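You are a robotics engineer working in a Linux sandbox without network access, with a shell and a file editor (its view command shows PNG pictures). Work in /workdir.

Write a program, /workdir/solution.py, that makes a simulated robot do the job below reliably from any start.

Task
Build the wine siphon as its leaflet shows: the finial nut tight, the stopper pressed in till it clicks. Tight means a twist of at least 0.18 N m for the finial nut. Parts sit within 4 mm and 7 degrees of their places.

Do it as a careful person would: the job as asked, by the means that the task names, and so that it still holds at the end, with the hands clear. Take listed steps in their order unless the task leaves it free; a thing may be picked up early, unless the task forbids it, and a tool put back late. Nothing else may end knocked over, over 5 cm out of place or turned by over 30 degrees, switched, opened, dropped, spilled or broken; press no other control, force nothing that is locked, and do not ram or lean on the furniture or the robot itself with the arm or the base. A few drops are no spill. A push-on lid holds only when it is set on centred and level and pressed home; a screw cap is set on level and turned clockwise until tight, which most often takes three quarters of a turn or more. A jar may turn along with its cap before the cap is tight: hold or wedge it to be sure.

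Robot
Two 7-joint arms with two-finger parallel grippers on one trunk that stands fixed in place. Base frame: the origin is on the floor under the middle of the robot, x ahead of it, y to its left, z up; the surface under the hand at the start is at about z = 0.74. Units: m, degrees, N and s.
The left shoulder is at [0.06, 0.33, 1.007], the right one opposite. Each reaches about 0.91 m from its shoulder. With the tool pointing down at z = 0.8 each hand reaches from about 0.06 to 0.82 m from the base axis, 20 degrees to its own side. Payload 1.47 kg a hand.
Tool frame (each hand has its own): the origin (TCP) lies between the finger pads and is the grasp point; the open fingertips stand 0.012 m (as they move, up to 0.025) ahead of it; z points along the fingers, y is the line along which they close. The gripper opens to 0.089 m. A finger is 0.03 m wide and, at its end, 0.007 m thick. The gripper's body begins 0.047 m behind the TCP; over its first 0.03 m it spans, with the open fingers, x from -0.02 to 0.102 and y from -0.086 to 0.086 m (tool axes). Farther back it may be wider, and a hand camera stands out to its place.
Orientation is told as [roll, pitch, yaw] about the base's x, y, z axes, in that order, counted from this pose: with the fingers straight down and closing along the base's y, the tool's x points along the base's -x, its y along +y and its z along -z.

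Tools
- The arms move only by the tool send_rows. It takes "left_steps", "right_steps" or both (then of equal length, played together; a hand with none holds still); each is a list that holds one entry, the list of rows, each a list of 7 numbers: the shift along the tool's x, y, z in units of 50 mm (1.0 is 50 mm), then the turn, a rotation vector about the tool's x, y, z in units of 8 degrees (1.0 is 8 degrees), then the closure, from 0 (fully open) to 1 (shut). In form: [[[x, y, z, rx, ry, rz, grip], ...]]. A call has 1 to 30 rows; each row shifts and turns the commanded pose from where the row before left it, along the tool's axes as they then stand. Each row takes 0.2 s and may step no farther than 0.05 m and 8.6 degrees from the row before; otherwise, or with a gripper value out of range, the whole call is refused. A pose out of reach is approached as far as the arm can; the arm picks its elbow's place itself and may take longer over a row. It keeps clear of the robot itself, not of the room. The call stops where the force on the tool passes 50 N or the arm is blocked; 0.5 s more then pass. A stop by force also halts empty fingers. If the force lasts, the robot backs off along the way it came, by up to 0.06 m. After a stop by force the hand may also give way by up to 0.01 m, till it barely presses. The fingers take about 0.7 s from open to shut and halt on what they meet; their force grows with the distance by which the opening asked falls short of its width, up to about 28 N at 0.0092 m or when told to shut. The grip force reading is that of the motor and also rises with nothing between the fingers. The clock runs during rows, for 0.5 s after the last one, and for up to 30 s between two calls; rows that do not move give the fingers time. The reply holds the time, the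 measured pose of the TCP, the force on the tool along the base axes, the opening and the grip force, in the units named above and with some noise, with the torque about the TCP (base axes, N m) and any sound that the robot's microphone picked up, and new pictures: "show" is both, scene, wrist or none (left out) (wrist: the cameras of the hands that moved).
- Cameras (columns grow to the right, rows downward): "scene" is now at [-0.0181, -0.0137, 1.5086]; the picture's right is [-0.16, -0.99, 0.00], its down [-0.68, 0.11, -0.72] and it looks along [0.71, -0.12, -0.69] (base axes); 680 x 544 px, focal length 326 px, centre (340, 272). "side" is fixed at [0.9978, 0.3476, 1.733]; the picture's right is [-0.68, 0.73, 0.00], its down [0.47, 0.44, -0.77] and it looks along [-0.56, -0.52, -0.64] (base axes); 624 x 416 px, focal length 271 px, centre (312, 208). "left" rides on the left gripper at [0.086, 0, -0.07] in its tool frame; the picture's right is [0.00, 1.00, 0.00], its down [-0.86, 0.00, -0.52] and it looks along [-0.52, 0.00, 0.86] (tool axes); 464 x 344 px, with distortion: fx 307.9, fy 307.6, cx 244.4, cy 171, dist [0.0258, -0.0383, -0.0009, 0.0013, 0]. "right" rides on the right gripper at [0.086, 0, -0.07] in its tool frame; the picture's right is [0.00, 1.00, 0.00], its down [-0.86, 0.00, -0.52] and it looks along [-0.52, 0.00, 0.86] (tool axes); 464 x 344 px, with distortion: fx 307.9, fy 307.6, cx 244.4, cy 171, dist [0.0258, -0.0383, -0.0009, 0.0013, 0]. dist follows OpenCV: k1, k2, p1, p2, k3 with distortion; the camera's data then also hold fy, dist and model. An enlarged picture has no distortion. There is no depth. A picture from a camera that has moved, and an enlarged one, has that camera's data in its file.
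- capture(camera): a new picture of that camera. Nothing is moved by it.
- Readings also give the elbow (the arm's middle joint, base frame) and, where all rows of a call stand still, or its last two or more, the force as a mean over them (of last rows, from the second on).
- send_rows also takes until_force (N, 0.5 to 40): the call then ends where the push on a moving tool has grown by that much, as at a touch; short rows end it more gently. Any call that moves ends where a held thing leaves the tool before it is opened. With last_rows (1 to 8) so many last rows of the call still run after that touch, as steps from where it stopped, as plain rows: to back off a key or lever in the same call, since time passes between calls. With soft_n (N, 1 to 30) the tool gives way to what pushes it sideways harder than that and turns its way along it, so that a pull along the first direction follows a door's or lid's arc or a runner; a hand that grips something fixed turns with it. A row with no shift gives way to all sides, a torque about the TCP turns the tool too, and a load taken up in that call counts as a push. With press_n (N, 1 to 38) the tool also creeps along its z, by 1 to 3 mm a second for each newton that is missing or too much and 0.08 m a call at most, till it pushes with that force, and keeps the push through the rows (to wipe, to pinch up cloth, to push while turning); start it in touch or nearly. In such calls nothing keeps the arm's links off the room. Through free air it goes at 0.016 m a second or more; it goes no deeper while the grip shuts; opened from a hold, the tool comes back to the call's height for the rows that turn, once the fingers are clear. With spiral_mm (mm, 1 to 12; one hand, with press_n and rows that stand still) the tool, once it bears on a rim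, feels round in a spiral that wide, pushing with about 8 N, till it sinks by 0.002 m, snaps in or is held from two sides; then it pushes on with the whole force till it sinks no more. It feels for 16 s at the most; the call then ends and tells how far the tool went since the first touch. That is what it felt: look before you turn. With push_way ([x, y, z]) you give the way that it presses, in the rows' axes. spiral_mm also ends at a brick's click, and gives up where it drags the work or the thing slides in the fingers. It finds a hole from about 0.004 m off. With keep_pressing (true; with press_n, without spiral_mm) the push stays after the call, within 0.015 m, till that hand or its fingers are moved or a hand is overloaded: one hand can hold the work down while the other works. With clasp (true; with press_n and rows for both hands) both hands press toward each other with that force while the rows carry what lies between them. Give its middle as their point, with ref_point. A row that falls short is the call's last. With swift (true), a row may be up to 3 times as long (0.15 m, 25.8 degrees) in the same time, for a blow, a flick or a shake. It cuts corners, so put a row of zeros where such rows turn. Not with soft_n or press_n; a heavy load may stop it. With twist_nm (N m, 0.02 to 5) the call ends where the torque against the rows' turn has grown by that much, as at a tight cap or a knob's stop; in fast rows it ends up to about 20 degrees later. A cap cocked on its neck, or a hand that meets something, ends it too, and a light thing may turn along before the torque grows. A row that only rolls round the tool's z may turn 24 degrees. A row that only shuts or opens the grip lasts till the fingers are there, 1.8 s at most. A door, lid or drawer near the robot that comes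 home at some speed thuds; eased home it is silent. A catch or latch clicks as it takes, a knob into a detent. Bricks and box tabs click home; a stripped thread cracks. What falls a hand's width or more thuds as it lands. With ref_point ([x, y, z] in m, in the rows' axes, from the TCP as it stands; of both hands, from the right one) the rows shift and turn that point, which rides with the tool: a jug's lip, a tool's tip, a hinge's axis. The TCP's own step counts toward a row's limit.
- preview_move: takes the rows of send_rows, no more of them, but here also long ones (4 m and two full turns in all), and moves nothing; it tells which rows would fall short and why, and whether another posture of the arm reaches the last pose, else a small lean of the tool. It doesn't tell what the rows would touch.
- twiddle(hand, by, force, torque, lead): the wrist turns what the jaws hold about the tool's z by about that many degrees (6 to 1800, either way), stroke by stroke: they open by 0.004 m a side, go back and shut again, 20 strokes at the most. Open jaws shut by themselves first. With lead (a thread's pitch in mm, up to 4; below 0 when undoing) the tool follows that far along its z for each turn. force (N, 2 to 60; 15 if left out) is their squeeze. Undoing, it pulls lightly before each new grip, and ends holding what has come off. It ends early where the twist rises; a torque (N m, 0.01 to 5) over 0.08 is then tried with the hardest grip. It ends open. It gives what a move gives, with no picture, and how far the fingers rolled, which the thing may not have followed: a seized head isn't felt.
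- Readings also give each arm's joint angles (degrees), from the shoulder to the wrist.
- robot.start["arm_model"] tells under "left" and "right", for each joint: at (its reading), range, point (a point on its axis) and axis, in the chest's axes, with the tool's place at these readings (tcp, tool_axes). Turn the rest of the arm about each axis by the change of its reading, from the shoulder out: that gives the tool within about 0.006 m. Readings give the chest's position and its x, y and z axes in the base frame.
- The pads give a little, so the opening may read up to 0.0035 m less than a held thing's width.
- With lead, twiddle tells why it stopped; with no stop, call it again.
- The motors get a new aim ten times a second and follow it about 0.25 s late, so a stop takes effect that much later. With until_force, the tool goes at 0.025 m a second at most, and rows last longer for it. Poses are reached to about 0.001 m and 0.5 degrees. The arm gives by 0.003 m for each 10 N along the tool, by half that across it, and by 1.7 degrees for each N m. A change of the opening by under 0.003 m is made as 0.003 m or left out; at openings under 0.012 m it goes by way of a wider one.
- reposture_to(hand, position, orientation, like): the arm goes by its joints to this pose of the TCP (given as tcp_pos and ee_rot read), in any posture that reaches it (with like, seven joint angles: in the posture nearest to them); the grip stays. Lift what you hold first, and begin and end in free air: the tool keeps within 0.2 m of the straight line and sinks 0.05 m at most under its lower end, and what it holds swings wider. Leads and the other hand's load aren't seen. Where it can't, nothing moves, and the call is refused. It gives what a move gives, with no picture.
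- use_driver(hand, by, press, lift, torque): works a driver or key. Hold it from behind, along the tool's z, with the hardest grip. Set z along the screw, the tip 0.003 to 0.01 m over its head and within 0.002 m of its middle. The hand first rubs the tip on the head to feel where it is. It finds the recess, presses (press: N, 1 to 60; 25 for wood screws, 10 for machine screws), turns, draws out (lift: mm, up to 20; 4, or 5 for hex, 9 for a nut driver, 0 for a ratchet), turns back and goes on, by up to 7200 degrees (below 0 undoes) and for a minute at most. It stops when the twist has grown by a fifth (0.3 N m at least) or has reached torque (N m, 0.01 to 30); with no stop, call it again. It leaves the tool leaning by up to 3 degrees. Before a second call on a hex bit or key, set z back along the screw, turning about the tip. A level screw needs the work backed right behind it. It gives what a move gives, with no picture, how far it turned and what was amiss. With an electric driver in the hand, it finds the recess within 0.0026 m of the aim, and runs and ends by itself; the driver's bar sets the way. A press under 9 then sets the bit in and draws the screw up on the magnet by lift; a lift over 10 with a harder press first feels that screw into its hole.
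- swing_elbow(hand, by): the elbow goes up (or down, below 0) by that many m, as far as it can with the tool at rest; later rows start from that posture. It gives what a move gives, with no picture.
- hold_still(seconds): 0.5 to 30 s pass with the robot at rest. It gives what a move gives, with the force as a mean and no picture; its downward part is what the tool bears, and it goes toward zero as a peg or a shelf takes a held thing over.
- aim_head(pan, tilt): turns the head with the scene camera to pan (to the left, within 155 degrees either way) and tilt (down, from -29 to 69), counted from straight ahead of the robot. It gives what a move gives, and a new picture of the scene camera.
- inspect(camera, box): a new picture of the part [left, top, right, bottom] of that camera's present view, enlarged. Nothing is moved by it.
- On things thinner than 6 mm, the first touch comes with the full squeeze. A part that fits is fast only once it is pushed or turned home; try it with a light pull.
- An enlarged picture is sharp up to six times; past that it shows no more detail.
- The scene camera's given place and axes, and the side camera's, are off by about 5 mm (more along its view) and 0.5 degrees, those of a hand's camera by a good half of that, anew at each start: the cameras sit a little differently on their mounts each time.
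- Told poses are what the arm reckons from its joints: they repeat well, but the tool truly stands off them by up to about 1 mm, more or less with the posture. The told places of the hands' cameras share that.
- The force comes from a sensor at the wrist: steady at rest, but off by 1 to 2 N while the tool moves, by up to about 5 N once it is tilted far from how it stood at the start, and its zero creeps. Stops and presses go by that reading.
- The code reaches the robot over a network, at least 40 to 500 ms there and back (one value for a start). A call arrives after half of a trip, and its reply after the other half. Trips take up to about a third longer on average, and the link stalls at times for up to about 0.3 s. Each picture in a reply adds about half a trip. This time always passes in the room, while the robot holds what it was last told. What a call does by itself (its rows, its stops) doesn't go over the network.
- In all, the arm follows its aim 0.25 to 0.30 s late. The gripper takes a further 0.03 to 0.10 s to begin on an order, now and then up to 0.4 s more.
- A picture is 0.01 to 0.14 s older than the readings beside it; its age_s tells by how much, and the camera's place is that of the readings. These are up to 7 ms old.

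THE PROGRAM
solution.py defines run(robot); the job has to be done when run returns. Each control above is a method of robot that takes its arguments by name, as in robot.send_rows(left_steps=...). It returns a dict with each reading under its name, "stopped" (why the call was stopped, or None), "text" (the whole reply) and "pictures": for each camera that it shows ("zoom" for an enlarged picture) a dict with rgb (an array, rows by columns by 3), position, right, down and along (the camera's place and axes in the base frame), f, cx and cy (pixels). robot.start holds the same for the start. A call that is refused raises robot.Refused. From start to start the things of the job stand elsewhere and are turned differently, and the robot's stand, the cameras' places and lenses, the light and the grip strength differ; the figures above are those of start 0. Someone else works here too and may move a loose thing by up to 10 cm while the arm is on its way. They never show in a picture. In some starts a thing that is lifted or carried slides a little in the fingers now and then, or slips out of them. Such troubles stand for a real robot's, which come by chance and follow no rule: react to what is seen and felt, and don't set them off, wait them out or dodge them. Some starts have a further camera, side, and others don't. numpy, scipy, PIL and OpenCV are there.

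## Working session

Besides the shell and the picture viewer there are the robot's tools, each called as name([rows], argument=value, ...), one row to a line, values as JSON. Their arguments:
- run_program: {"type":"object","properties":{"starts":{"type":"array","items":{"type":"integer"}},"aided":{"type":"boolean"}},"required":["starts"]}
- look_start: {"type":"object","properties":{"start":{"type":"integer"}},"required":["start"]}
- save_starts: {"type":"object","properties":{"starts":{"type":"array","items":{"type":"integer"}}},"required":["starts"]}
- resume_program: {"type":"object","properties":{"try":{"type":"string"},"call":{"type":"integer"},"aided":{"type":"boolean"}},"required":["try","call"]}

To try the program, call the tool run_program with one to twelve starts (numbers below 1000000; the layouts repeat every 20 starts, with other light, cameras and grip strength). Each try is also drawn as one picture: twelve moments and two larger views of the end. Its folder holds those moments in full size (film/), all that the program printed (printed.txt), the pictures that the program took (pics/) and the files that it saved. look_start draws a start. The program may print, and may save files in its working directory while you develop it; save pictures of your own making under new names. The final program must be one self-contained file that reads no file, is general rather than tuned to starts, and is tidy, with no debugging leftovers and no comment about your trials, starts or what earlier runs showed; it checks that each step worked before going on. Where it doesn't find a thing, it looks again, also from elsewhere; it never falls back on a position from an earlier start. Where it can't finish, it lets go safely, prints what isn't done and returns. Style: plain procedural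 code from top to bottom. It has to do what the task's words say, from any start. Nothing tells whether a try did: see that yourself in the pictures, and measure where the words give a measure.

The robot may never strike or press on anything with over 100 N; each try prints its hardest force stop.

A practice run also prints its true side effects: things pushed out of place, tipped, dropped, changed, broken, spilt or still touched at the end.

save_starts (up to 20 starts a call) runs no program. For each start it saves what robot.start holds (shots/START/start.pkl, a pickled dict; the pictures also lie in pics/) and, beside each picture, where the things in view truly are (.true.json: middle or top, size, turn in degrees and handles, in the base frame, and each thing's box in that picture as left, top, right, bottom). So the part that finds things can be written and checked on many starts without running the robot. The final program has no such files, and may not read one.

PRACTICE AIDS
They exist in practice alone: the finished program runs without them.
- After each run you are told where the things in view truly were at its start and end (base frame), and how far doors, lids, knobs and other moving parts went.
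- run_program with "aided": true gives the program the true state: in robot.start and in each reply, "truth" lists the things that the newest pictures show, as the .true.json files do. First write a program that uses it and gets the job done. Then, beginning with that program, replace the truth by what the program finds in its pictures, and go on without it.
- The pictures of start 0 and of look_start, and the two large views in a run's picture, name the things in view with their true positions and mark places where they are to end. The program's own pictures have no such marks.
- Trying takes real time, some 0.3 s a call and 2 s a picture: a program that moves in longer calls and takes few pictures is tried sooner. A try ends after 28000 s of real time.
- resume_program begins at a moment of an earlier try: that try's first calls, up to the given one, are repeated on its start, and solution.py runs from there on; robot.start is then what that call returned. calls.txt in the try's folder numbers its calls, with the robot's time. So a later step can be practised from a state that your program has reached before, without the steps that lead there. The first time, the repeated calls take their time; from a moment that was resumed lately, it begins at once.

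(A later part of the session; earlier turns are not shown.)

```bash
cd /workdir; sed -n 900,1330p solution.py
```

```text
    for _ in range(2):
        stopped = follow(hand, way, pace)
        if stopped:
            raise Trouble(f'the {hand} hand was stopped: {stopped}')
        error = stance_error(hand, goal)
        if np.linalg.norm(error[:3]) < 0.003 and np.linalg.norm(error[3:]) < 2:
            return
        call('hold_still', seconds=0.5)
        adopt_measured(hand)
        way = goal
    raise Trouble(f'the {hand} hand falls short of {np.round(goal, 3)}')


def set_grip(hand, gap):
    """Opens the fingers to gap, or shuts them with 0. Returns the opening that results."""
    ARMS[hand]['closure'] = float(np.clip(1 - gap / WIDEST, 0, 1))
    call('send_rows', **{hand + '_steps': [[[0, 0, 0, 0, 0, 0, ARMS[hand]['closure']]] * 2]})
    return float(reading(hand, 'finger_gap'))


# ---------------------------------------------------------------- planning

FOREARM = np.array([(along, across, 0.17 * along - 0.06) for along in np.arange(-0.03, 0.28, 0.03)
                    for across in np.arange(-0.12, 0.13, 0.03) if abs(across) < 0.1 + 0.1 * along])


def wound_by(hand, stance):
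    return SIDE[hand] * (stance[3] - bearing(hand, stance))


def strain(hand, stance):
    """0 for a stance well within the arm's range, 1 near its limit."""
    tool = tool_pose(stance)
    back = shoulder(hand) - carry(tool, [0, 0, -0.247])
    along = back @ tool[:3, 2]
    stretch = math.hypot(along, np.linalg.norm(back - along * tool[:3, 2]) - 0.076)
    across = max(-SIDE[hand] * stance[1], SIDE[hand] * back[1] - 0.33)
    return max(0, (stretch - 0.56) / 0.075, (0.25 - math.hypot(*back[:2])) / 0.08, (across - 0.12) / 0.09,
               (abs(wound_by(hand, stance) - 157) - 115) / 25)


def forearm_points(hand, tool):
    """Points under the wrist and under all ways that the forearm may take from there."""
    wrist = carry(tool, [0, 0, -0.247])
    back = shoulder(hand) - wrist
    inward = back - back @ tool[:3, 2] * tool[:3, 2]
    return carry(pose(wrist + 0.076 * inward / np.linalg.norm(inward), turn(z=heading(back))), FOREARM)


def room(hand, stance, maps, points):
    """How far the hand could sink from a stance before its fingers, its body or the forearm came too near something."""
    tool = tool_pose(stance)
    return min(clearance(maps[0], carry(tool, points[0])), clearance(maps[1], carry(tool, points[1])) - 0.006,
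               clearance(maps[2], forearm_points(hand, tool)))


def vantage(hand, stance, rise, tilts=(1,)):
    """A stance over the given one, as high and as nearly upright as the arm's range and the room allow."""
    maps, points = height_map(ARMS[hand]['holds']), hand_points(WIDEST * (1 - ARMS[hand]['closure']))
    for tilt, share in itertools.product(tilts, (1, 0.7, 0.4)):
        above = raised(stance, rise * share) * [1, 1, 1, 1, tilt]
        if strain(hand, above) <= 1 and room(hand, above, maps, points) > 0.005:
            break
    return above


def lacking(hand, stance, maps, points):
    """How far a stance has to be raised for the points and the forearm to pass well over everything."""
    tool = tool_pose(stance)
    return max(0, 0.02 - clearance(maps[2], np.vstack([carry(tool, points), forearm_points(hand, tool)])))


def route(hand, start, goal, maps, points):
    """Stances from start to goal that keep the points over everything and the arm in range, or None."""
    def drawn_in(stance):
        reach = stance[:2] - shoulder(hand)[:2]
        return np.array([*(shoulder(hand)[:2] + reach * 0.45 / np.linalg.norm(reach)), *stance[2:]])

    limit = max(1, strain(hand, start), strain(hand, goal)) + 0.1
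    for corners in ([start, goal], [start, drawn_in(start), drawn_in(goal), goal]):
        way = np.vstack([np.linspace(a, b, math.ceil(max(abs(b - a) / [0.012, 0.012, 0.03, 5, 4])) + 2)
                         for a, b in zip(corners, corners[1:])])
        way[:, 2] += [lacking(hand, stance, maps, points) for stance in way]
        way[:, 2] = np.minimum(np.maximum.accumulate(way[:, 2]), np.maximum.accumulate(way[::-1, 2])[::-1])
        if max(strain(hand, stance) for stance in way) <= limit:
            return np.vstack([way, goal])
    return None


def in_reach(hand, stances):
    """Asks the robot whether the hand can follow these stances from where it is."""
    way = np.vstack([ARMS[hand]['stance'], stances])
    marks = np.cumsum(np.r_[0, np.linalg.norm(np.diff(way, axis=0) / [1, 1, 1, 250, 100], axis=1) + 1e-6])
    stances = along_way(way, marks, np.linspace(0, marks[-1], 31)[1:])
    rows = rows_through(ARMS[hand]['aim'], stances, ARMS[hand]['closure'])
    try:
        text = STATE['robot'].preview_move(**{hand + '_steps': [rows]})['text']
    except STATE['robot'].Refused:
        return True
    return 'fall short' not in text


def upright(where):
    return where[2, 2] > 0.7


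def on_end(where):
    return abs(where[2, 2]) > 0.7


def leans(where, yaw):
    """How far a part's axis leans along a heading, and how far across it."""
    along, across, up = where[:3, 2] @ turn(z=yaw)
    return math.degrees(math.atan2(along, up)), math.degrees(math.asin(min(1, abs(across))))


def pad_spot(name, grip, *holds):
    """The point of the tool that meets the grip's point, with the pads' corners clear in each pose and pitch."""
    across, back = np.meshgrid(np.arange(-11, 11.1, 0.5), np.arange(0, 14, 0.25))
    merit = np.minimum(back, 0.35 * (15.5 - abs(across))) + 0.01 * back
    for where, pitch in holds:
        below, lean = grip.point[2] - grip.lowest, math.radians(pitch)
        if name not in DROOPS and not near_seat(name, where):
            below = carry(where, grip.point)[2] - TABLE - 0.0025
        merit[15.5 * abs(math.sin(lean)) - across * math.sin(lean) + back * math.cos(lean) > below * 1000] = -1
    best = merit.argmax()
    spot = np.array([across.flat[best] / 1000, 0, finger_reach(grip.width) - back.flat[best] / 1000])
    return spot if merit.flat[best] > 1 else None


def stance_at(point, spot, yaw, pitch):
    """The stance that brings a spot of the tool to a point."""
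    return np.array([*(point - tool_pose([0, 0, 0, yaw, pitch])[:3, :3] @ spot), yaw, pitch])


def fouls(name, grip, where, stance):
    """Tells whether some other piece of a part would meet the fingers or the gripper's body."""
    x, y, z = carry(np.linalg.inv(tool_pose(stance)) @ where, SHAPES[name][0][:, 0]).T
    between = (abs(x) < 0.015) & (z < finger_reach(grip.width) - 0.002)
    return z.min() < -0.044 or abs(y[between]).max(initial=0) > grip.width / 2 + 0.004


def load_points(name, held):
    """A held part as points in the tool's frame. The post may slide down as far as its stud."""
    corners = SHAPES[name][0][:, 0]
    return carry(held, np.vstack([corners, corners - [0, 0, 0.04 * (name == 'post')]]))


def facing(where):
    """The heading of a standing part's x axis, or of a lying part's bottom."""
    return heading(where[:3, 0] if on_end(where) else -where[:3, 2])


def top_over_pads(name, grip, stance):
    lowest = carry(tool_pose(stance), hand_points(grip.width)[0])[:, 2].min()
    return carry(PLACES[name], SHAPES[name][1])[..., 2].max() - lowest


def seat_of(name):
    seat = SEATS[name]
    base = PLACES[seat.parent] if seat.parent in ('foot', *RIDERS['foot']) else seat_of(seat.parent)
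    return pose(carry(base, seat.mouth) - [0, 0, seat.depth], turn(z=facing(PLACES['foot']) + SEAT_YAWS.get(name, 0)))


def near_seat(name, where):
    return np.linalg.norm(where[:3, 3] - seat_of(name)[:3, 3]) < 0.015


def slots_of(name):
    return [PLACES['holder'] @ IN_HOLDER[name]] if name in IN_HOLDER else []


def in_slot(name, where):
    return any(abs(slot - where)[:3, 3].max() < 0.005 and tilt_of(where) < 10 for slot in slots_of(name))


def depth_at(name, goal):
    """How deep a part goes in on its way to goal."""
    return SEATS[name].depth if near_seat(name, goal) else 0.052 * in_slot(name, goal)


def tip_stance(point, yaw, pitch):
    """The stance that sets the lowest part of the shut fingertips on a point."""
    return stance_at(point, [np.clip(pitch / 500, -0.014, 0.014), 0, finger_reach(0)], yaw, pitch)


def rate(hand, stance, maps, points, rise, stroke=0):
    """Winds a stance into the wrist's range and tells how awkward it is, with room to rise and to turn."""
    stance[3] += SIDE[hand] * (wrap(wound_by(hand, stance) - 157) + 157 - wound_by(hand, stance))
    effort = max(strain(hand, stance - [0, 0, 0, stroke, 0]), strain(hand, raised(stance, rise)))
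    if effort > 1.13 or room(hand, stance, maps, points) < 0:
        return math.inf, stance
    tight = clearance(maps[2], carry(tool_pose(stance), points[1])) < 0.015
    return effort ** 2 + 2 * (effort > 1) + 0.5 * tight + abs(wound_by(hand, stance) - 60) / 600, stance


def options(name, grip, where, goal, maps):
    """Plans to take a part where it is and to set it at goal, the best first."""
    points, screwing = hand_points(grip.opening), name == 'nut' and near_seat(name, goal)
    step = {'arm': 180, 'leaf': 90, 'post': 90}.get(name, 15) if on_end(where) else 180
    extras = [0] if screwing else [0, 11, -11, 22, -22, 33, -33, 44, -44]
    rise, plans, ends = depth_at(name, goal) + 0.03, [], {}
    for hand, offset, extra in itertools.product(SIDE, range(0, 360, step), extras):
        along, across = leans(where, facing(where) + offset)
        tipping = 4 * round(wrap(along - leans(goal, facing(goal) + offset)[0]) / 4)
        pitch = extra - tipping / (1 if screwing else 2)
        if across > (20 if name in PERIODS else 8) or max(abs(pitch), abs(pitch + tipping)) > 57:
            continue
        spot = pad_spot(name, grip, (where, pitch), (goal, pitch + tipping))
        if spot is None:
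            continue
        grasp = stance_at(carry(where, grip.point), spot, facing(where) + offset, pitch)
        first, grasp = rate(hand, grasp, maps, points, 0.07)
        if first == math.inf or fouls(name, grip, where, grasp):
            continue
        first += abs(pitch) / 30 + across / 20
        first += sum(0.3 + 0.3 * (abs(yaw - grasp[3]) < 40) for tried, yaw in STATE['failed'] if tried == hand)
        for spin in range(0, 360, PERIODS.get(name, 15) if upright(goal) else 360):
            key = hand, (offset + spin) % 360, pitch + tipping, *spot
            if key not in ends:
                release = stance_at(carry(goal, grip.point), spot, facing(goal) + offset + spin, pitch + tipping)
                ends[key] = rate(hand, release, maps, points, rise, 100 * screwing)
            second, release = ends[key]
            if second < math.inf:
                cost = first + second + abs(release[3] - grasp[3]) / 600 + 0.6 * (name in PERIODS and spin > 0)
                plans.append(Plan(cost, hand, grip, spot, grasp, release))
    return sorted(plans, key=lambda plan: plan.cost)


# ---------------------------------------------------------------- looking around

def look(hand):
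    rows, columns = STATE['robot'].start['pictures'][hand]['rgb'].shape[:2]
    picture = STATE['robot'].inspect(camera=hand, box=[0, 0, columns, rows])['pictures']['zoom']
    tool = measured_pose(hand)
    if ARMS[hand]['holds']:
        PLACES[ARMS[hand]['holds']] = tool @ ARMS[hand]['held']
    return view_of(picture, hand, tool, float(reading(hand, 'finger_gap')))


def lookout(hand, x, y, z):
    side = SIDE[hand]
    return np.array([x, y, z, side * max(0, side * bearing(hand, [x, y, z]) + 25), 0])


def moving_points(hand):
    """The hand, as it is and as it is told to open, and what it holds, in the tool's frame."""
    arm = ARMS[hand]
    points = [*hand_points(float(reading(hand, 'finger_gap'))), *hand_points(WIDEST * (1 - arm['closure']))]
    return np.vstack([*points, load_points(arm['holds'], arm['held'])] if arm['holds'] else points)


def holding(hand):
    """Tells whether the fingers are still as far apart as when they closed on their part."""
    return abs(reading(hand, 'finger_gap') - ARMS[hand]['gap']) < 0.002


def check_hold(hand):
    if ARMS[hand]['holds'] and not holding(hand):
        raise Trouble(f"the {ARMS[hand]['holds']} has slipped")


def travel(hand, goal):
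    """Takes the hand, with what it holds, over everything to a stance."""
    arm = ARMS[hand]
    start = arm['stance']
    if 'foreign' not in STATE or np.all(abs(goal - start) < [0.012, 0.012, 1, 8, 5]):
        high = max(goal[2], start[2])
        way = np.array([raised(start, high - start[2]), raised(goal, high - goal[2]), goal])
    else:
        way = route(hand, start, goal, height_map(arm['holds']), moving_points(hand))
    if way is None:
        raise Trouble(f'the {hand} hand finds no way to {np.round(goal, 3)}')
    if way[0, 2] > start[2] + 0.02:
        move(hand, way[0], pace=0.01 if arm['holds'] else 0.03)
        check_hold(hand)
    move(hand, way, pace=0.02 if arm['holds'] else 0.03)
    check_hold(hand)


def park(hand):
    """Takes the hand to its own side, high over the table, with the arm in its usual posture."""
    goal = lookout(hand, 0.33, 0.42 * SIDE[hand], TABLE + 0.32)
    if abs(ARMS[hand]['stance'] - goal).max() < 0.01:
        return
    if 'foreign' not in STATE:
        goal[3] += 360 * round((ARMS[hand]['stance'][3] - goal[3]) / 360)
    travel(hand, goal)
    if abs(reading(hand, 'joint angles') - POSTURE).max() > 35:
        call('reposture_to', hand=hand, position=goal[:3].tolist(), orientation=[0, 0, wrap(goal[3])], like=POSTURE)
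        adopt_measured(hand)


def overview(spots):
    """Pictures of the table from these spots of either hand."""
    views = {hand: [] for hand in SIDE}
    for hand in SIDE:
        ARMS[hand]['closure'] = 0.0
        park(hand)
    for hand, side in SIDE.items():
        for x, y, height in spots:
            travel(hand, lookout(hand, x, y * side, TABLE + height))
            views[hand].append(look(hand))
        park(hand)
        if not PLACES:
            calibrate(hand, views[hand])
    return views['left'] + views['right']


def views_around(place):
    """Three pictures of a place on the table, from different sides."""
    hand, other = ('left', 'right') if place[1] > 0 else ('right', 'left')
    park(other)
    ARMS[hand]['closure'] = 0.0
    maps, points, views = height_map(), moving_points(hand), []
    for turned in (0, 55, 110):
        stance = lookout(hand, *place, TABLE + 0.25) + [0, 0, 0, SIDE[hand] * turned, 0]
        reach = place - 0.04 * turn(z=stance[3])[:2, 0] - shoulder(hand)[:2]
        stance[:2] = shoulder(hand)[:2] + reach * np.clip(np.linalg.norm(reach), 0.25, 0.62) / np.linalg.norm(reach)
        travel(hand, raised(stance, lacking(hand, stance, maps, points)))
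        views.append(look(hand))
    return views


def survey():
    """Finds the foot, the holder and the loose parts, and what else is in the way."""
    views, spare, bare = overview(LOOKOUTS[0]), LOOKOUTS[1:], None
    for name in ('foot', 'holder', 'cork', 'arm', 'cup', 'leaf', 'dish', 'nut'):
        if name == 'holder':
            STATE['wood'] = wood_tint(views)
            bare = bare_wood(views)
            PLACES.update(IN_HOLDER, holder=pose())
            RIDERS['holder'] += IN_HOLDER
        while not find(name, views, bare):
            if not spare:
                raise Trouble(f'the {name} is not to be seen')
            views += overview(spare.pop(0))
            bare = None if bare is None else bare_wood(views)
    for hand in SIDE:
        calibrate_depth(hand, views)
    STATE['top'] = table_top(views)
    chart(views)


def spotted(name, views, places, least):
    """Searches the views for a thing. A part may also have dropped into its seat, or back into the holder."""
    if name in RIDERS:
        return find(name, views, bare_wood(views), least=0.4)
    seats = [seat_of(name) @ DROOPS.get(name, pose())] if SEATS[name].parent in ('foot', *RIDERS['foot']) else []
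    if not find_fallen(name, views, places, slots_of(name) + seats, least):
        return False
    RIDERS['holder'] += [name] * in_slot(name, PLACES[name])
    return True


def search(name):
    """Finds a lost thing: around its last place, or else around the likeliest one on the whole table."""
    last = PLACES[name]
    for spots, least in ((None, 0.75), (LOOKOUTS[0], 0.75), (None, 0.6), (LOOKOUTS[1], 0.6)):
        record(name, last)
        if spots and not spotted(name, overview(spots), TILES, least):
            continue
        for _ in range(3):
            place = centre_of(name, PLACES[name])[:2]
            views = views_around(place)
            if not spotted(name, views, [place], least):
                break
            if np.linalg.norm(centre_of(name, PLACES[name])[:2] - place) < 0.045:
                chart(views)
                return
    raise Trouble(f'the {name} is not to be seen')


def miss(name):
    LOST.add(name)
    raise Trouble(f'the {name} is not where it should be')


def refit(name, views, spread, about=(0, 0, 0), axes=np.eye(3)):
    """Measures a thing near its recorded place, turning it about a point of its own. Gives its pose and the share."""
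    others = [mesh[1] for mesh in scenery(name, *RIDERS.get(name, ()))]
    where, share = fit(views, with_riders(name), PLACES[name], spread, others, pose(carry(PLACES[name], about), axes))
    return where, share


def adjust(name, views, spread, about=(0, 0, 0)):
    """Corrects the place of a part that rests in another thing. Tells whether it showed there."""
    where, share = refit(name, views, spread, about)
    if share > SEEN:
        PLACES[name] = where
    return share > SEEN


def confirm(name, views):
    """Updates the place of a thing on the table. It is missed if the last view should show it and doesn't."""
    outline, _ = outline_points(placed(SHAPES[name], PLACES[name]), views[-1]['camera'][:3, 3], 0.003, [])
    if name in RIDERS and in_frame(views[-1], project(views[-1], outline)).mean() < 0.3:
        return
    keyed = name in PERIODS or not on_end(PLACES[name])
    spread = np.array([3, 3, 0, 0, 0, keyed * 0.25 / abs(SHAPES[name][1]).max()])
    about = GRIPS[name][0].point if name in GRIPS else (0, 0, 0)
    where, share = refit(name, views[-1:], spread, about)
    if share < SEEN:
        miss(name)
    if len(views) > 1:
        joint, joint_share = refit(name, views, spread / 2, about)
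        where = joint if joint_share > 0.8 * share else where
    record(name, where)


# ---------------------------------------------------------------- taking a part

def settle(hand, stance):
    """Brings the hand exactly to a stance nearby. Gives the offset that its aim needs for that."""
    offset = np.zeros(5)
    for _ in range(4):
        move(hand, stance + offset, pace=0.01)
        error = stance_error(hand, stance)
        if np.linalg.norm(error[:2]) < 0.0005:
            break
        offset += error * [1, 1, 0, 0, 0]
    return offset


def choose(name, goal, grips):
    """The best plan to move a part to goal that the arm can follow, with the other hand out of the way."""
    for hand in SIDE:
        if abs(reading(hand, 'joint angles')[2]) > 60:
            park(hand)
    maps = height_map(name)
    for plan in (plan for grip in grips for plan in options(name, grip, PLACES[name], goal, maps)[:40]):
```

```bash
cd /workdir; sed -n 1330,1815p solution.py
```

```text
    for plan in (plan for grip in grips for plan in options(name, grip, PLACES[name], goal, maps)[:40]):
        hand, points = plan.hand, np.vstack(hand_points(plan.grip.opening))
        there = route(hand, ARMS[hand]['stance'], plan.grasp, maps, points)
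        points = np.vstack([points, load_points(name, np.linalg.inv(tool_pose(plan.grasp)) @ PLACES[name])])
        onward = route(hand, plan.grasp, raised(plan.release, depth_at(name, goal) + 0.015), maps, points)
        if there is not None and onward is not None:
            park('left' if hand == 'right' else 'right')
            if in_reach(hand, np.vstack([there, onward, plan.release])):
                STATE['tried'] = hand, plan.grasp[3]
                return plan
    return None


def approach(name, plan):
    """Looks at a part from above and from close by. Gives the stance that grips it."""
    hand, grip, planned = plan.hand, plan.grip, PLACES[name]
    base = 'holder' if name in RIDERS['holder'] else 'foot' if near_seat(name, planned) else None
    hover = top_over_pads(name, grip, plan.grasp) + 0.012
    ARMS[hand]['closure'] = 1 - grip.opening / WIDEST
    stance, views = plan.grasp, []
    for close in (False, True):
        travel(hand, raised(stance, hover) if close else vantage(hand, raised(stance, hover), 0.06, (0, 0.5, 1)))
        views.append(look(hand))
        confirm(base or name, views)
        if base and not adjust(name, views, (0.7, 0.7, 0, 0.3, 0.3, name in PERIODS), grip.point) and close:
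            miss(name)
        turned = wrap(facing(PLACES[name]) - facing(planned))
        stance = stance_at(carry(PLACES[name], grip.point), plan.spot, plan.grasp[3] + turned, plan.grasp[4])
        if np.linalg.norm(stance[:2] - plan.grasp[:2]) > 0.012 or abs(turned) > 15:
            miss(name)
    return stance + settle(hand, raised(stance, hover))


def feel(hand, way, pace, limit):
    """A slow move that ends at a touch. Tells whether there was one."""
    stopped = follow(hand, way, pace, until_force=limit)
    if stopped and 'as much as was asked' not in stopped:
        raise Trouble(f'the {hand} hand was stopped: {stopped}')
    return bool(stopped)


def take(name, plan):
    """Grips a part, and notes how it sits in the fingers."""
    hand, grip, arm = plan.hand, plan.grip, ARMS[plan.hand]
    stance = approach(name, plan)
    for limit in (4, 5):
        if not feel(hand, raised(stance, -0.0006), 0.004, limit):
            break
    if stance_error(hand, stance)[2] < -0.0025:
        raise Trouble(f'the hand touched something on its way to the {name}')
    if arm['stance'][2] > stance[2] + 0.0001:
        move(hand, raised(arm['stance'], 0.001))
    gap = set_grip(hand, 0)
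    if abs(gap - grip.width) > 0.004:
        raise Trouble(f'the fingers closed to {gap * 1000:.0f} mm on the {name}')
    # The pads centre the part, turn its axis into their plane and lie flat on its faces.
    axes = tool_pose(stance)[:3, :3].T @ PLACES[name][:3, :3]
    across = turn(z=heading(axes[1]) - wrap(heading(axes[1]), 90) * (name in PERIODS))[:, 0]
    held = pose(axes=axes @ Rotation.align_vectors([axes[1]], [across])[0].as_matrix())
    middle = carry(np.linalg.inv(measured_pose(hand)) @ PLACES[name], grip.point)
    held[:3, 3] = middle * [1, 0, 1] - carry(held, grip.point)
    arm.update(holds=name, grip=grip, gap=gap, held=held, taken=held, origin=(stance, PLACES[name]))
    unlist(name)


def measure_held(hand, view):
    """Updates how the part sits in the fingers, where it may have slid down or swung."""
    arm = ARMS[hand]
    name, point = arm['holds'], arm['grip'].point
    PLACES[name] = view['tool'] @ arm['taken']
    where, share = refit(name, [view], (0.4, 0.3, 0.4, 0.5, 1, 0.5), point, view['tool'][:3, :3])
    share -= 100 * max(0, np.linalg.norm(carry(where, point) - carry(PLACES[name], point)) - 0.0008)
    for spread in ((0.7, 0.3, 4, 0.7, 1.5, 0.7), (0.7, 0.3, 4, 1, 7, 1), (1, 0.3, 10, 1.5, 16, 1.5)):
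        if share < 0.75:
            slid, slid_share = refit(name, [view], spread, point, turn(z=arm['stance'][3]))
            slid_share -= 0.004 * angle_between(slid[:3, 2], PLACES[name][:3, 2])
            if slid_share > share + 0.1:
                where, share, arm['taken'] = slid, slid_share, np.linalg.inv(view['tool']) @ slid
    if share < 0.25:
        raise Trouble(f'the {name} does not show in the fingers')
    PLACES[name], arm['held'] = where, np.linalg.inv(view['tool']) @ where


# ---------------------------------------------------------------- setting a part down

def aligned(hand, near, goal):
    """The stance near a planned one that puts what the hand holds at goal."""
    name, held = ARMS[hand]['holds'], ARMS[hand]['held']
    stance = np.array([0, 0, 0, near[3], wrap(leans(tool_pose(np.zeros(5)) @ held, 0)[0] - leans(goal, near[3])[0])])
    if name in PERIODS and upright(goal):
        stance[3] += wrap(facing(goal) - facing(tool_pose(stance) @ held), PERIODS[name])
    stance[:3] = goal[:3, 3] - (tool_pose(stance) @ held)[:3, 3]
    return stance


def lower(hand, stance, depth, slack, push):
    """Lowers the hand by feel from just over a mouth, giving way sideways. Tells how far it stays above the stance."""
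    arm, offset = ARMS[hand], settle(hand, raised(stance, max(depth, slack) + 0.004))
    calm, short = reading(hand, 'wrist_force'), -math.inf
    for limit in (3, 3.5, (3.5 + push) / 2, max(push, 3.5)):
        aim = raised(stance + offset, -0.006)
        if not feel(hand, [[*aim[:2], *arm['stance'][2:]], aim], 0.002, limit):
            break
        short, force = -stance_error(hand, stance)[2], reading(hand, 'wrist_force') - calm
        if short < slack / 2 or (short > depth - 0.001 and limit > 3):
            break
        offset[:2] += np.clip(force[:2] * 0.0005, -0.001, 0.001)
        if arm['holds'] == 'arm' and slack < short < depth / 2:     # Its hub binds on the post if its ring hangs low.
            stance = aligned(hand, stance, tool_pose(stance) @ arm['held'] @ pose(axes=turn(y=-2.5)))
            move(hand, raised(stance + offset, short), pace=0.002)
    return short


def stud_place(view):
    """Where the stud's tip is. The post has play in its socket, so the foot alone does not tell."""
    guess = PLACES['foot'] @ pose([0, -0.049, 0.016])
    where, share = fit([view], STUD, guess, (1, 1, 0, 0, 0, 0), [mesh[1] for mesh in scenery('post', 'nut')], size=0.01)
    return (where if share > 0.45 else seat_of('nut'))[:2, 3]


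def line_up(hand, name, release):
    """Carries the held part over its seat and measures both. Gives the stance that seats it."""
    seat, views = SEATS[name], []
    for close in (False, True):
        stance = raised(aligned(hand, release, seat_of(name)), seat.depth + 0.011)
        travel(hand, stance if close else vantage(hand, stance, 0.04))
        views.append(look(hand))
        measure_held(hand, views[-1])
        confirm('foot', views)
        if seat.parent != 'foot':
            adjust(seat.parent, views, (1, 1, 0, 0.3, 0.3, seat.parent in PERIODS), seat.mouth)
    STATE['axes'].append(seat_of('dish')[:2, 3])
    goal = seat_of(name)
    if name == 'nut':
        goal[:2, 3] = stud_place(views[0])
    if name == 'arm':       # Its ring may sag in the fingers.
        goal = goal @ pose(axes=turn(y=-1.5))
    stance = aligned(hand, release, goal)
    if name == 'nut' and (abs(stance[4]) > 3.5 or np.linalg.norm(stance[:2] - goal[:2, 3]) > 0.0025):
        raise Trouble('the nut has slid off the middle of the fingers')
    return stance


def insert(hand, name, release):
    """Lowers the held part into its seat. Where it lands on the rim, it is measured anew and tried all around."""
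    seat, rims = SEATS[name], []
    for radius, count in ((0, 1), (0, 1), (0.0014, 5), (0.0026, 7)):
        stance = line_up(hand, name, release)
        for angle in np.arange(count) * 2 * math.pi / count:
            aside = [radius * math.cos(angle), radius * math.sin(angle), 0, 0, 0]
            short = lower(hand, stance + aside, seat.depth, seat.slack, seat.push)
            check_hold(hand)
            if short < -0.005:
                LOST.update(RIDERS['foot'][-1:] if name in DROOPS else ())
                raise Trouble(f'nothing bears the {name}')
            if short < seat.slack and stance[2] + short < max(rims, default=math.inf) - 0.002:
                return
            rims.append(stance[2] + short)
            move(hand, raised(ARMS[hand]['stance'], max(seat.depth - short, 0) + 0.005), pace=0.005)
    raise Trouble(f'the {name} does not go into its place')


def centre(hand, name):
    """Shifts the held part within the play of its seat, so that the stack stays over the dish."""
    tool, axes = measured_pose(hand), np.array(STATE['axes'])
    axis = np.median(axes[np.linalg.norm(axes - axes[-1], axis=1) < 0.006], axis=0)
    off = axis - carry(tool @ ARMS[hand]['held'], ARMS[hand]['grip'].point)[:2]
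    shift = off * min(0.8, PLAY[name] / (np.linalg.norm(off) + 1e-9))
    if np.linalg.norm(shift) > 0.0005:
        settle(hand, stance_of(tool, ARMS[hand]['stance'][3]) + [*shift, 0.0004, 0, 0])


def let_go(hand):
    """Opens the fingers a little and lifts them straight up, clear of what they held."""
    arm = ARMS[hand]
    name, arm['holds'] = arm['holds'], None
    PLACES[name] = measured_pose(hand) @ arm['held']
    set_grip(hand, arm['grip'].opening)
    move(hand, raised(arm['stance'], top_over_pads(name, arm['grip'], arm['stance']) + 0.03), pace=0.01)


def leave_at(hand, goal):
    """Lets go of a part that rests at goal."""
    name = ARMS[hand]['holds']
    let_go(hand)
    PLACES[name] = goal
    RIDERS['holder'] += [name] * in_slot(name, goal)


def set_down(hand, release, goal):
    """Sets what the hand holds on the table or into the holder."""
    name = ARMS[hand]['holds']
    travel(hand, raised(aligned(hand, release, goal), depth_at(name, goal) + 0.025))
    measure_held(hand, look(hand))
    if lower(hand, aligned(hand, release, goal), depth_at(name, goal), 0.005, 5) < -0.005:
        raise Trouble(f'nothing bears the {name}')
    leave_at(hand, goal)


def put_back(hand):
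    """Takes a part back to where it came from, however far it has slid in the fingers."""
    arm, tool = ARMS[hand], measured_pose(hand)
    name, (stance, origin) = arm['holds'], arm['origin']
    depth = depth_at(name, origin) + 0.02
    if not holding(hand):
        length = SHAPES[name][1][..., 2].max()
        hanging = pose(tool[:3, 3] - [0, 0, length + 0.02])
        arm.update(gap=reading(hand, 'finger_gap'), held=np.linalg.inv(tool) @ hanging)
        depth += length - (carry(origin, arm['grip'].point)[2] - origin[2, 3])
    if np.any(abs(arm['stance'] - stance) > [0.003, 0.003, 1, 3, 3]):
        travel(hand, raised(stance, depth))
    lower(hand, stance, min(depth, arm['stance'][2] - stance[2]) - 0.004, 0.005, 5)
    leave_at(hand, origin)


def free_places(name, rest):
    """Poses for a part on bare table, the best first: roomy, near the part and away from the foot."""
    clear = STATE['free'] & (height_map(name)[0] <= 0)
    margins = cv2.distanceTransform(clear.astype(np.uint8), cv2.DIST_L2, 5) * CELL
    from_part, from_foot = (np.linalg.norm(CELLS - PLACES[thing][:2, 3], axis=2) for thing in (name, 'foot'))
    merit = 4 * np.minimum(margins, 0.09) + 2 * np.minimum(from_foot, 0.24) - from_part - CELLS[..., 0]
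    merit[margins < 0.03] = -math.inf
    for _ in range(8):
        spot = CELLS[np.unravel_index(merit.argmax(), GRID)]
        merit[np.linalg.norm(CELLS - spot, axis=2) < 0.06] = -math.inf
        for yaw in range(0, 360, 30) if name in PERIODS or not upright(rest) else [0]:
            where = pose([*spot, TABLE], turn(z=yaw)) @ rest
            if margins[cells_under(carry(where, SHAPES[name][0][:, 0]))].min() > 0.018:
                yield where


def drag(name):
    """Slides a part that no hand can take towards bare table, under the shut fingertips."""
    maps, points, corners = height_map(name), hand_points(0), carry(PLACES[name], SHAPES[name][0][:, 0])
    crowding = cv2.GaussianBlur(np.clip(maps[0] + 0.03 * ~STATE['free'], 0, 0.06), (0, 0), 12)
    crowding += 0.1 * (maps[0] > corners[:, 2].min() - TABLE + 0.005)
    way = min((0.045 * turn(z=yaw)[:, 0] for yaw in range(0, 360, 15)),
              key=lambda way: sum(crowding[cells_under(corners + way * share)].mean() for share in (0.2, 0.5, 1)))
    tops, found = np.unique(corners[corners[:, 2] > corners[:, 2].max() - 0.003].round(3), axis=0), []
    for hand, top, yaw, pitch in itertools.product(SIDE, tops[::len(tops) // 8 + 1], range(0, 360, 20), (0, 40, -40)):
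        cost, stance = rate(hand, tip_stance(top, yaw, pitch), maps, points, 0.05)
        if cost < math.inf:
            cost += abs(pitch) / 30 + 10 * np.linalg.norm(top - centre_of(name, PLACES[name]) - 0.3 * way)
            found.append((cost + rate(hand, stance + [*way, 0, 0], maps, points, 0.05)[0], hand, stance))
    cost, hand, stance = min(found, key=lambda option: option[0], default=(math.inf, None, None))
    LOST.add(name)
    if cost == math.inf or name in RIDERS['holder'] or corners[:, 2].min() > TABLE + 0.022:
        raise Trouble(f'no hand can take the {name}')
    STATE['tried'] = hand, stance[3]
    park('left' if hand == 'right' else 'right')
    ARMS[hand]['closure'] = 1.0
    travel(hand, raised(stance, 0.02))
    if feel(hand, raised(stance, -0.008), 0.0015, 3):
        start = raised(stance_of(measured_pose(hand), stance[3]), -0.0012)
        feel(hand, [start, start + [*way, 0, 0]], 0.003, 12)
    move(hand, raised(ARMS[hand]['stance'], 0.03), pace=0.01)


def stopovers(name):
    """Poses from which a part can go on to its seat, the best first: standing, or else lying."""
    maps = height_map(name)
    yield from slots_of(name) * (name in TOPPLING and name not in RIDERS['holder'])
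    for tilt in RESTS[name][name in TOPPLING:2]:
        ranked = []
        for rank, goal in enumerate(free_places(name, resting(name, turn(y=tilt)))):
            standing = slots_of(name)[0] if name in TOPPLING else pose([*goal[:2, 3], TABLE])
            plans = options(name, GRIPS[name][0], goal, standing if tilt else seat_of(name), maps)
            ranked += [(plan.cost + 0.005 * rank, rank, goal) for plan in plans[:1]]
        yield from (goal for _, _, goal in sorted(ranked)[:30])


def relay(name):
    """Moves a part that cannot go straight to its seat."""
    maps = height_map(name)
    grips = [grip for grip in GRIPS[name] if options(name, grip, PLACES[name], PLACES[name], maps)]
    for goal in stopovers(name) if grips else ():
        plan = choose(name, goal, grips)
        if plan:
            take(name, plan)
            set_down(plan.hand, plan.release, goal)
            travel(plan.hand, vantage(plan.hand, ARMS[plan.hand]['stance'], 0.02, (0, 0.5, 1)))
            confirm('holder' if name in RIDERS['holder'] else name, [look(plan.hand)])
            return
    drag(name)


# ---------------------------------------------------------------- making parts fast

def screw(hand):
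    """Turns the nut that the hand holds on the stud until it is tight."""
    arm = ARMS[hand]
    start, rolled = np.array([*PLACES['nut'][:2, 3], *arm['stance'][2:4], 0]), 0
    for _ in range(8):
        reply = call('twiddle', hand=hand, by=540, lead=1.0, torque=0.26)
        stopped, rolled = reply['stopped'] or '', rolled + reply['fingers rolled']
        STATE['turns'] += reply['fingers rolled'] / 360
        if 'torque asked for' in stopped and STATE['turns'] < 3:
            call('twiddle', hand=hand, by=-360 * (STATE['turns'] + 1), lead=-1.0)
            stopped = 'it jams, with nothing to clamp yet'
        arm['closure'] = 1.0 if holding(hand) else 1 - float(reading(hand, 'finger_gap')) / WIDEST
        adopt_measured(hand)
        if 'nothing' in stopped:
            raise Trouble(f'the nut does not run on its thread: {stopped}')
        if 'torque asked for' in stopped:
            arm['held'] = np.linalg.inv(measured_pose(hand)) @ pose([0, 0, -THREAD]) @ seat_of('nut')
            return True
        move(hand, raised(start, -min(rolled / 360000, THREAD)), pace=0.002)
    return False


def clicked():
    return 'snap' in STATE['heard'] or 'click' in STATE['heard']


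def press(hand):
    """Pushes straight down in small steps until the stopper clicks, and takes the push off again."""
    calm, start = reading(hand, 'wrist_force'), stance_of(measured_pose(hand), ARMS[hand]['stance'][3])
    for _ in range(30):
        drift = stance_error(hand, start)
        if clicked() or reading(hand, 'wrist_force')[2] - calm[2] > 33 or drift[2] > 0.005:
            break
        if follow(hand, raised(ARMS[hand]['stance'], -0.0013) + drift * [0.7, 0.7, 0, 0, 0], pace=0.0015):
            break
    move(hand, stance_of(measured_pose(hand), start[3]), pace=0.002)
    return clicked()


def press_with_tips(hand):
    """Presses the stopper home with the shut fingertips."""
    set_grip(hand, 0)
    lower(hand, tip_stance(carry(PLACES['stopper'], [0, 0, 0.025]), *ARMS[hand]['stance'][3:]), 0, 0.005, 3)
    press(hand)
    move(hand, raised(ARMS[hand]['stance'], 0.04), pace=0.01)
    set_grip(hand, GRIPS['stopper'][0].opening)
    return clicked()


# ---------------------------------------------------------------- the steps of the leaflet

def in_seat(name):
    where, seat = PLACES[name], seat_of(name)
    off = where[:3, 3] - seat[:3, 3]
    return (np.linalg.norm(off[:2]) < MAY_STRAY.get(name, 0.0036) and -0.01 < off[2] < SEATS[name].slack + 0.001
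            and tilt_of(where) < MAY_LEAN.get(name, 4.5)
            and abs(wrap(facing(where) - facing(seat), PERIODS.get(name, 1))) < 6)


def shows_at_seat(name, hand, sunk=0.0):
    """Measures a part that should rest in its seat, from a second side if it seems not to. Tells whether it shows."""
    expected = pose([0, 0, -sunk]) @ seat_of(name) @ DROOPS.get(name, pose())
    keyed, loose = 3 * (name in PERIODS), 2 * (name in DROOPS)
    views = [look(hand)]
    while True:
        PLACES[name] = expected
        near, share = refit(name, views, (1, 1, 0.2 + loose / 3, 0.7 + loose, 0.7 + loose, keyed))
        far, far_share = refit(name, views, (2, 2, 5, 5, 5, keyed))
        PLACES[name] = far if far_share > share + 0.06 else near
        if in_seat(name) and share > 0.48:
            PLACES[name] = near
            return True
        if len(views) > 1:
            return max(share, far_share) > 0.45
        sides = [raised(ARMS[hand]['stance'], 0.02) + [0, 0, 0, by, 0] for by in (40, -40, 20, -20)]
        travel(hand, min(sides, key=lambda stance: max(0.7, strain(hand, stance))))
        views.append(look(hand))


def clear_hand(hand):
    """Puts back what the hand still holds. An empty hand is lifted clear, and what has left it counts as lost."""
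    arm = ARMS[hand]
    name, gap = arm['holds'], set_grip(hand, WIDEST * (1 - arm['closure']))
    if name and arm['closure'] == 1 and gap > 0.004:
        put_back(hand)
        return
    if name:
        PLACES[name], arm['holds'], STATE['fallen'] = measured_pose(hand) @ arm['held'], None, name
        LOST.add(name)
    if gap > 0.004:
        set_grip(hand, min(WIDEST, gap + 0.015))
    follow(hand, vantage(hand, arm['stance'], 0.06), pace=0.01)
    adopt_measured(hand)
    if name and np.linalg.norm(arm['stance'][:2] - seat_of(name)[:2, 3]) < 0.03:
        set_grip(hand, WIDEST)
        travel(hand, vantage(hand, arm['stance'], 0, (0, 0.5, 1)))
        if shows_at_seat(name, hand):
            LOST.remove(name)


def stand_up(name):
    """One try at standing a lying part on the table. Tells whether it stands."""
    if not upright(PLACES[name]):
        relay(name)
    return upright(PLACES[name])


def add_part(name):
    """One try at a step of the leaflet. Tells whether the part is fast in its place afterwards."""
    if in_seat(name) and name not in ('nut', 'stopper'):
        return True
    plan = choose(name, seat_of(name), GRIPS[name][:2])
    if not plan:
        relay(name)
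        return False
    if name == 'post' and STATE.pop('fallen', None) == 'post':
        LOST.add('cup')     # It may have been struck, and under the arm it will be out of reach.
        return False
    hand = plan.hand
    take(name, plan)
    if not in_seat(name):
        insert(hand, name, plan.release)
        PLACES[name] = measured_pose(hand) @ ARMS[hand]['held']
        STATE.update(turns=0, heard='')
    fast = screw(hand) if name == 'nut' else press(hand) if name == 'stopper' else True
    if name in PLAY:
        centre(hand, name)
    let_go(hand)
    if not shows_at_seat(name, hand, THREAD * (name == 'nut' and fast)):
        miss(name)
    if name == 'stopper' and in_seat(name) and not fast:
        fast = press_with_tips(hand) and shows_at_seat(name, hand)
    return fast and in_seat(name)


def unbuilt():
    return [name for name in SEATS if name not in RIDERS['foot']]


def build_up_to(name):
    """One try at the first step that is still to do. Tells whether the given part is built."""
    part = unbuilt()[0]
    if add_part(part):
        RIDERS['foot'].append(part)
    return name in RIDERS['foot']


def persist(step, name):
    """Tries a step until it has worked, clearing the hand after each mishap. Tells whether it has."""
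    STATE['failed'], mishap = [], False
    for _ in range(12):
        try:
            if mishap:
                clear_hand(STATE['tried'][0])
                STATE['failed'] += [] if LOST else [STATE['tried']]
            mishap = False
            for thing in sorted(LOST):
                search(thing)
                LOST.remove(thing)
            if step(name):
                return True
        except Trouble as trouble:
            print(f'Trying again, as {trouble}.')
            mishap = True
    return False


def build():
    survey()
    persist(stand_up, 'nut')
    for name in SEATS:
        if not persist(build_up_to, name):
            raise Trouble(f'the {unbuilt()[0]} could not be set in its place')
        if name == 'nut':
            PLACES.update({part: seat_of(part) for part in DROOPS})


def run(robot):
    STATE.update(robot=robot, reply=robot.start, top=True, tried=('right', 0), axes=[], heard='', turns=0)
    for hand in SIDE:
        ARMS[hand] = dict(closure=0.0, mount=pose(), holds=None)
        adopt_measured(hand)
    try:
        build()
    except Trouble as trouble:
        print(f'Giving up, as {trouble}.')
    for hand in sorted(SIDE, key=lambda hand: hand != STATE['tried'][0]):
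        for _ in range(3):
            try:
                if ARMS[hand]['holds']:
                    clear_hand(hand)
                park(hand)
                break
            except Trouble as trouble:
                print(f'While clearing the {hand} hand, {trouble}.')
    print('Not done: ' + ', '.join(unbuilt()) + '.' if unbuilt() else 'The siphon is built.')
```

```bash
cd /workdir; cp solution.py dev/keep/final_034.py; grep -nE "note\(|hooks|truth|open\(" solution.py; awk 'length>120' solution.py | wc -l
```

```text
0
```

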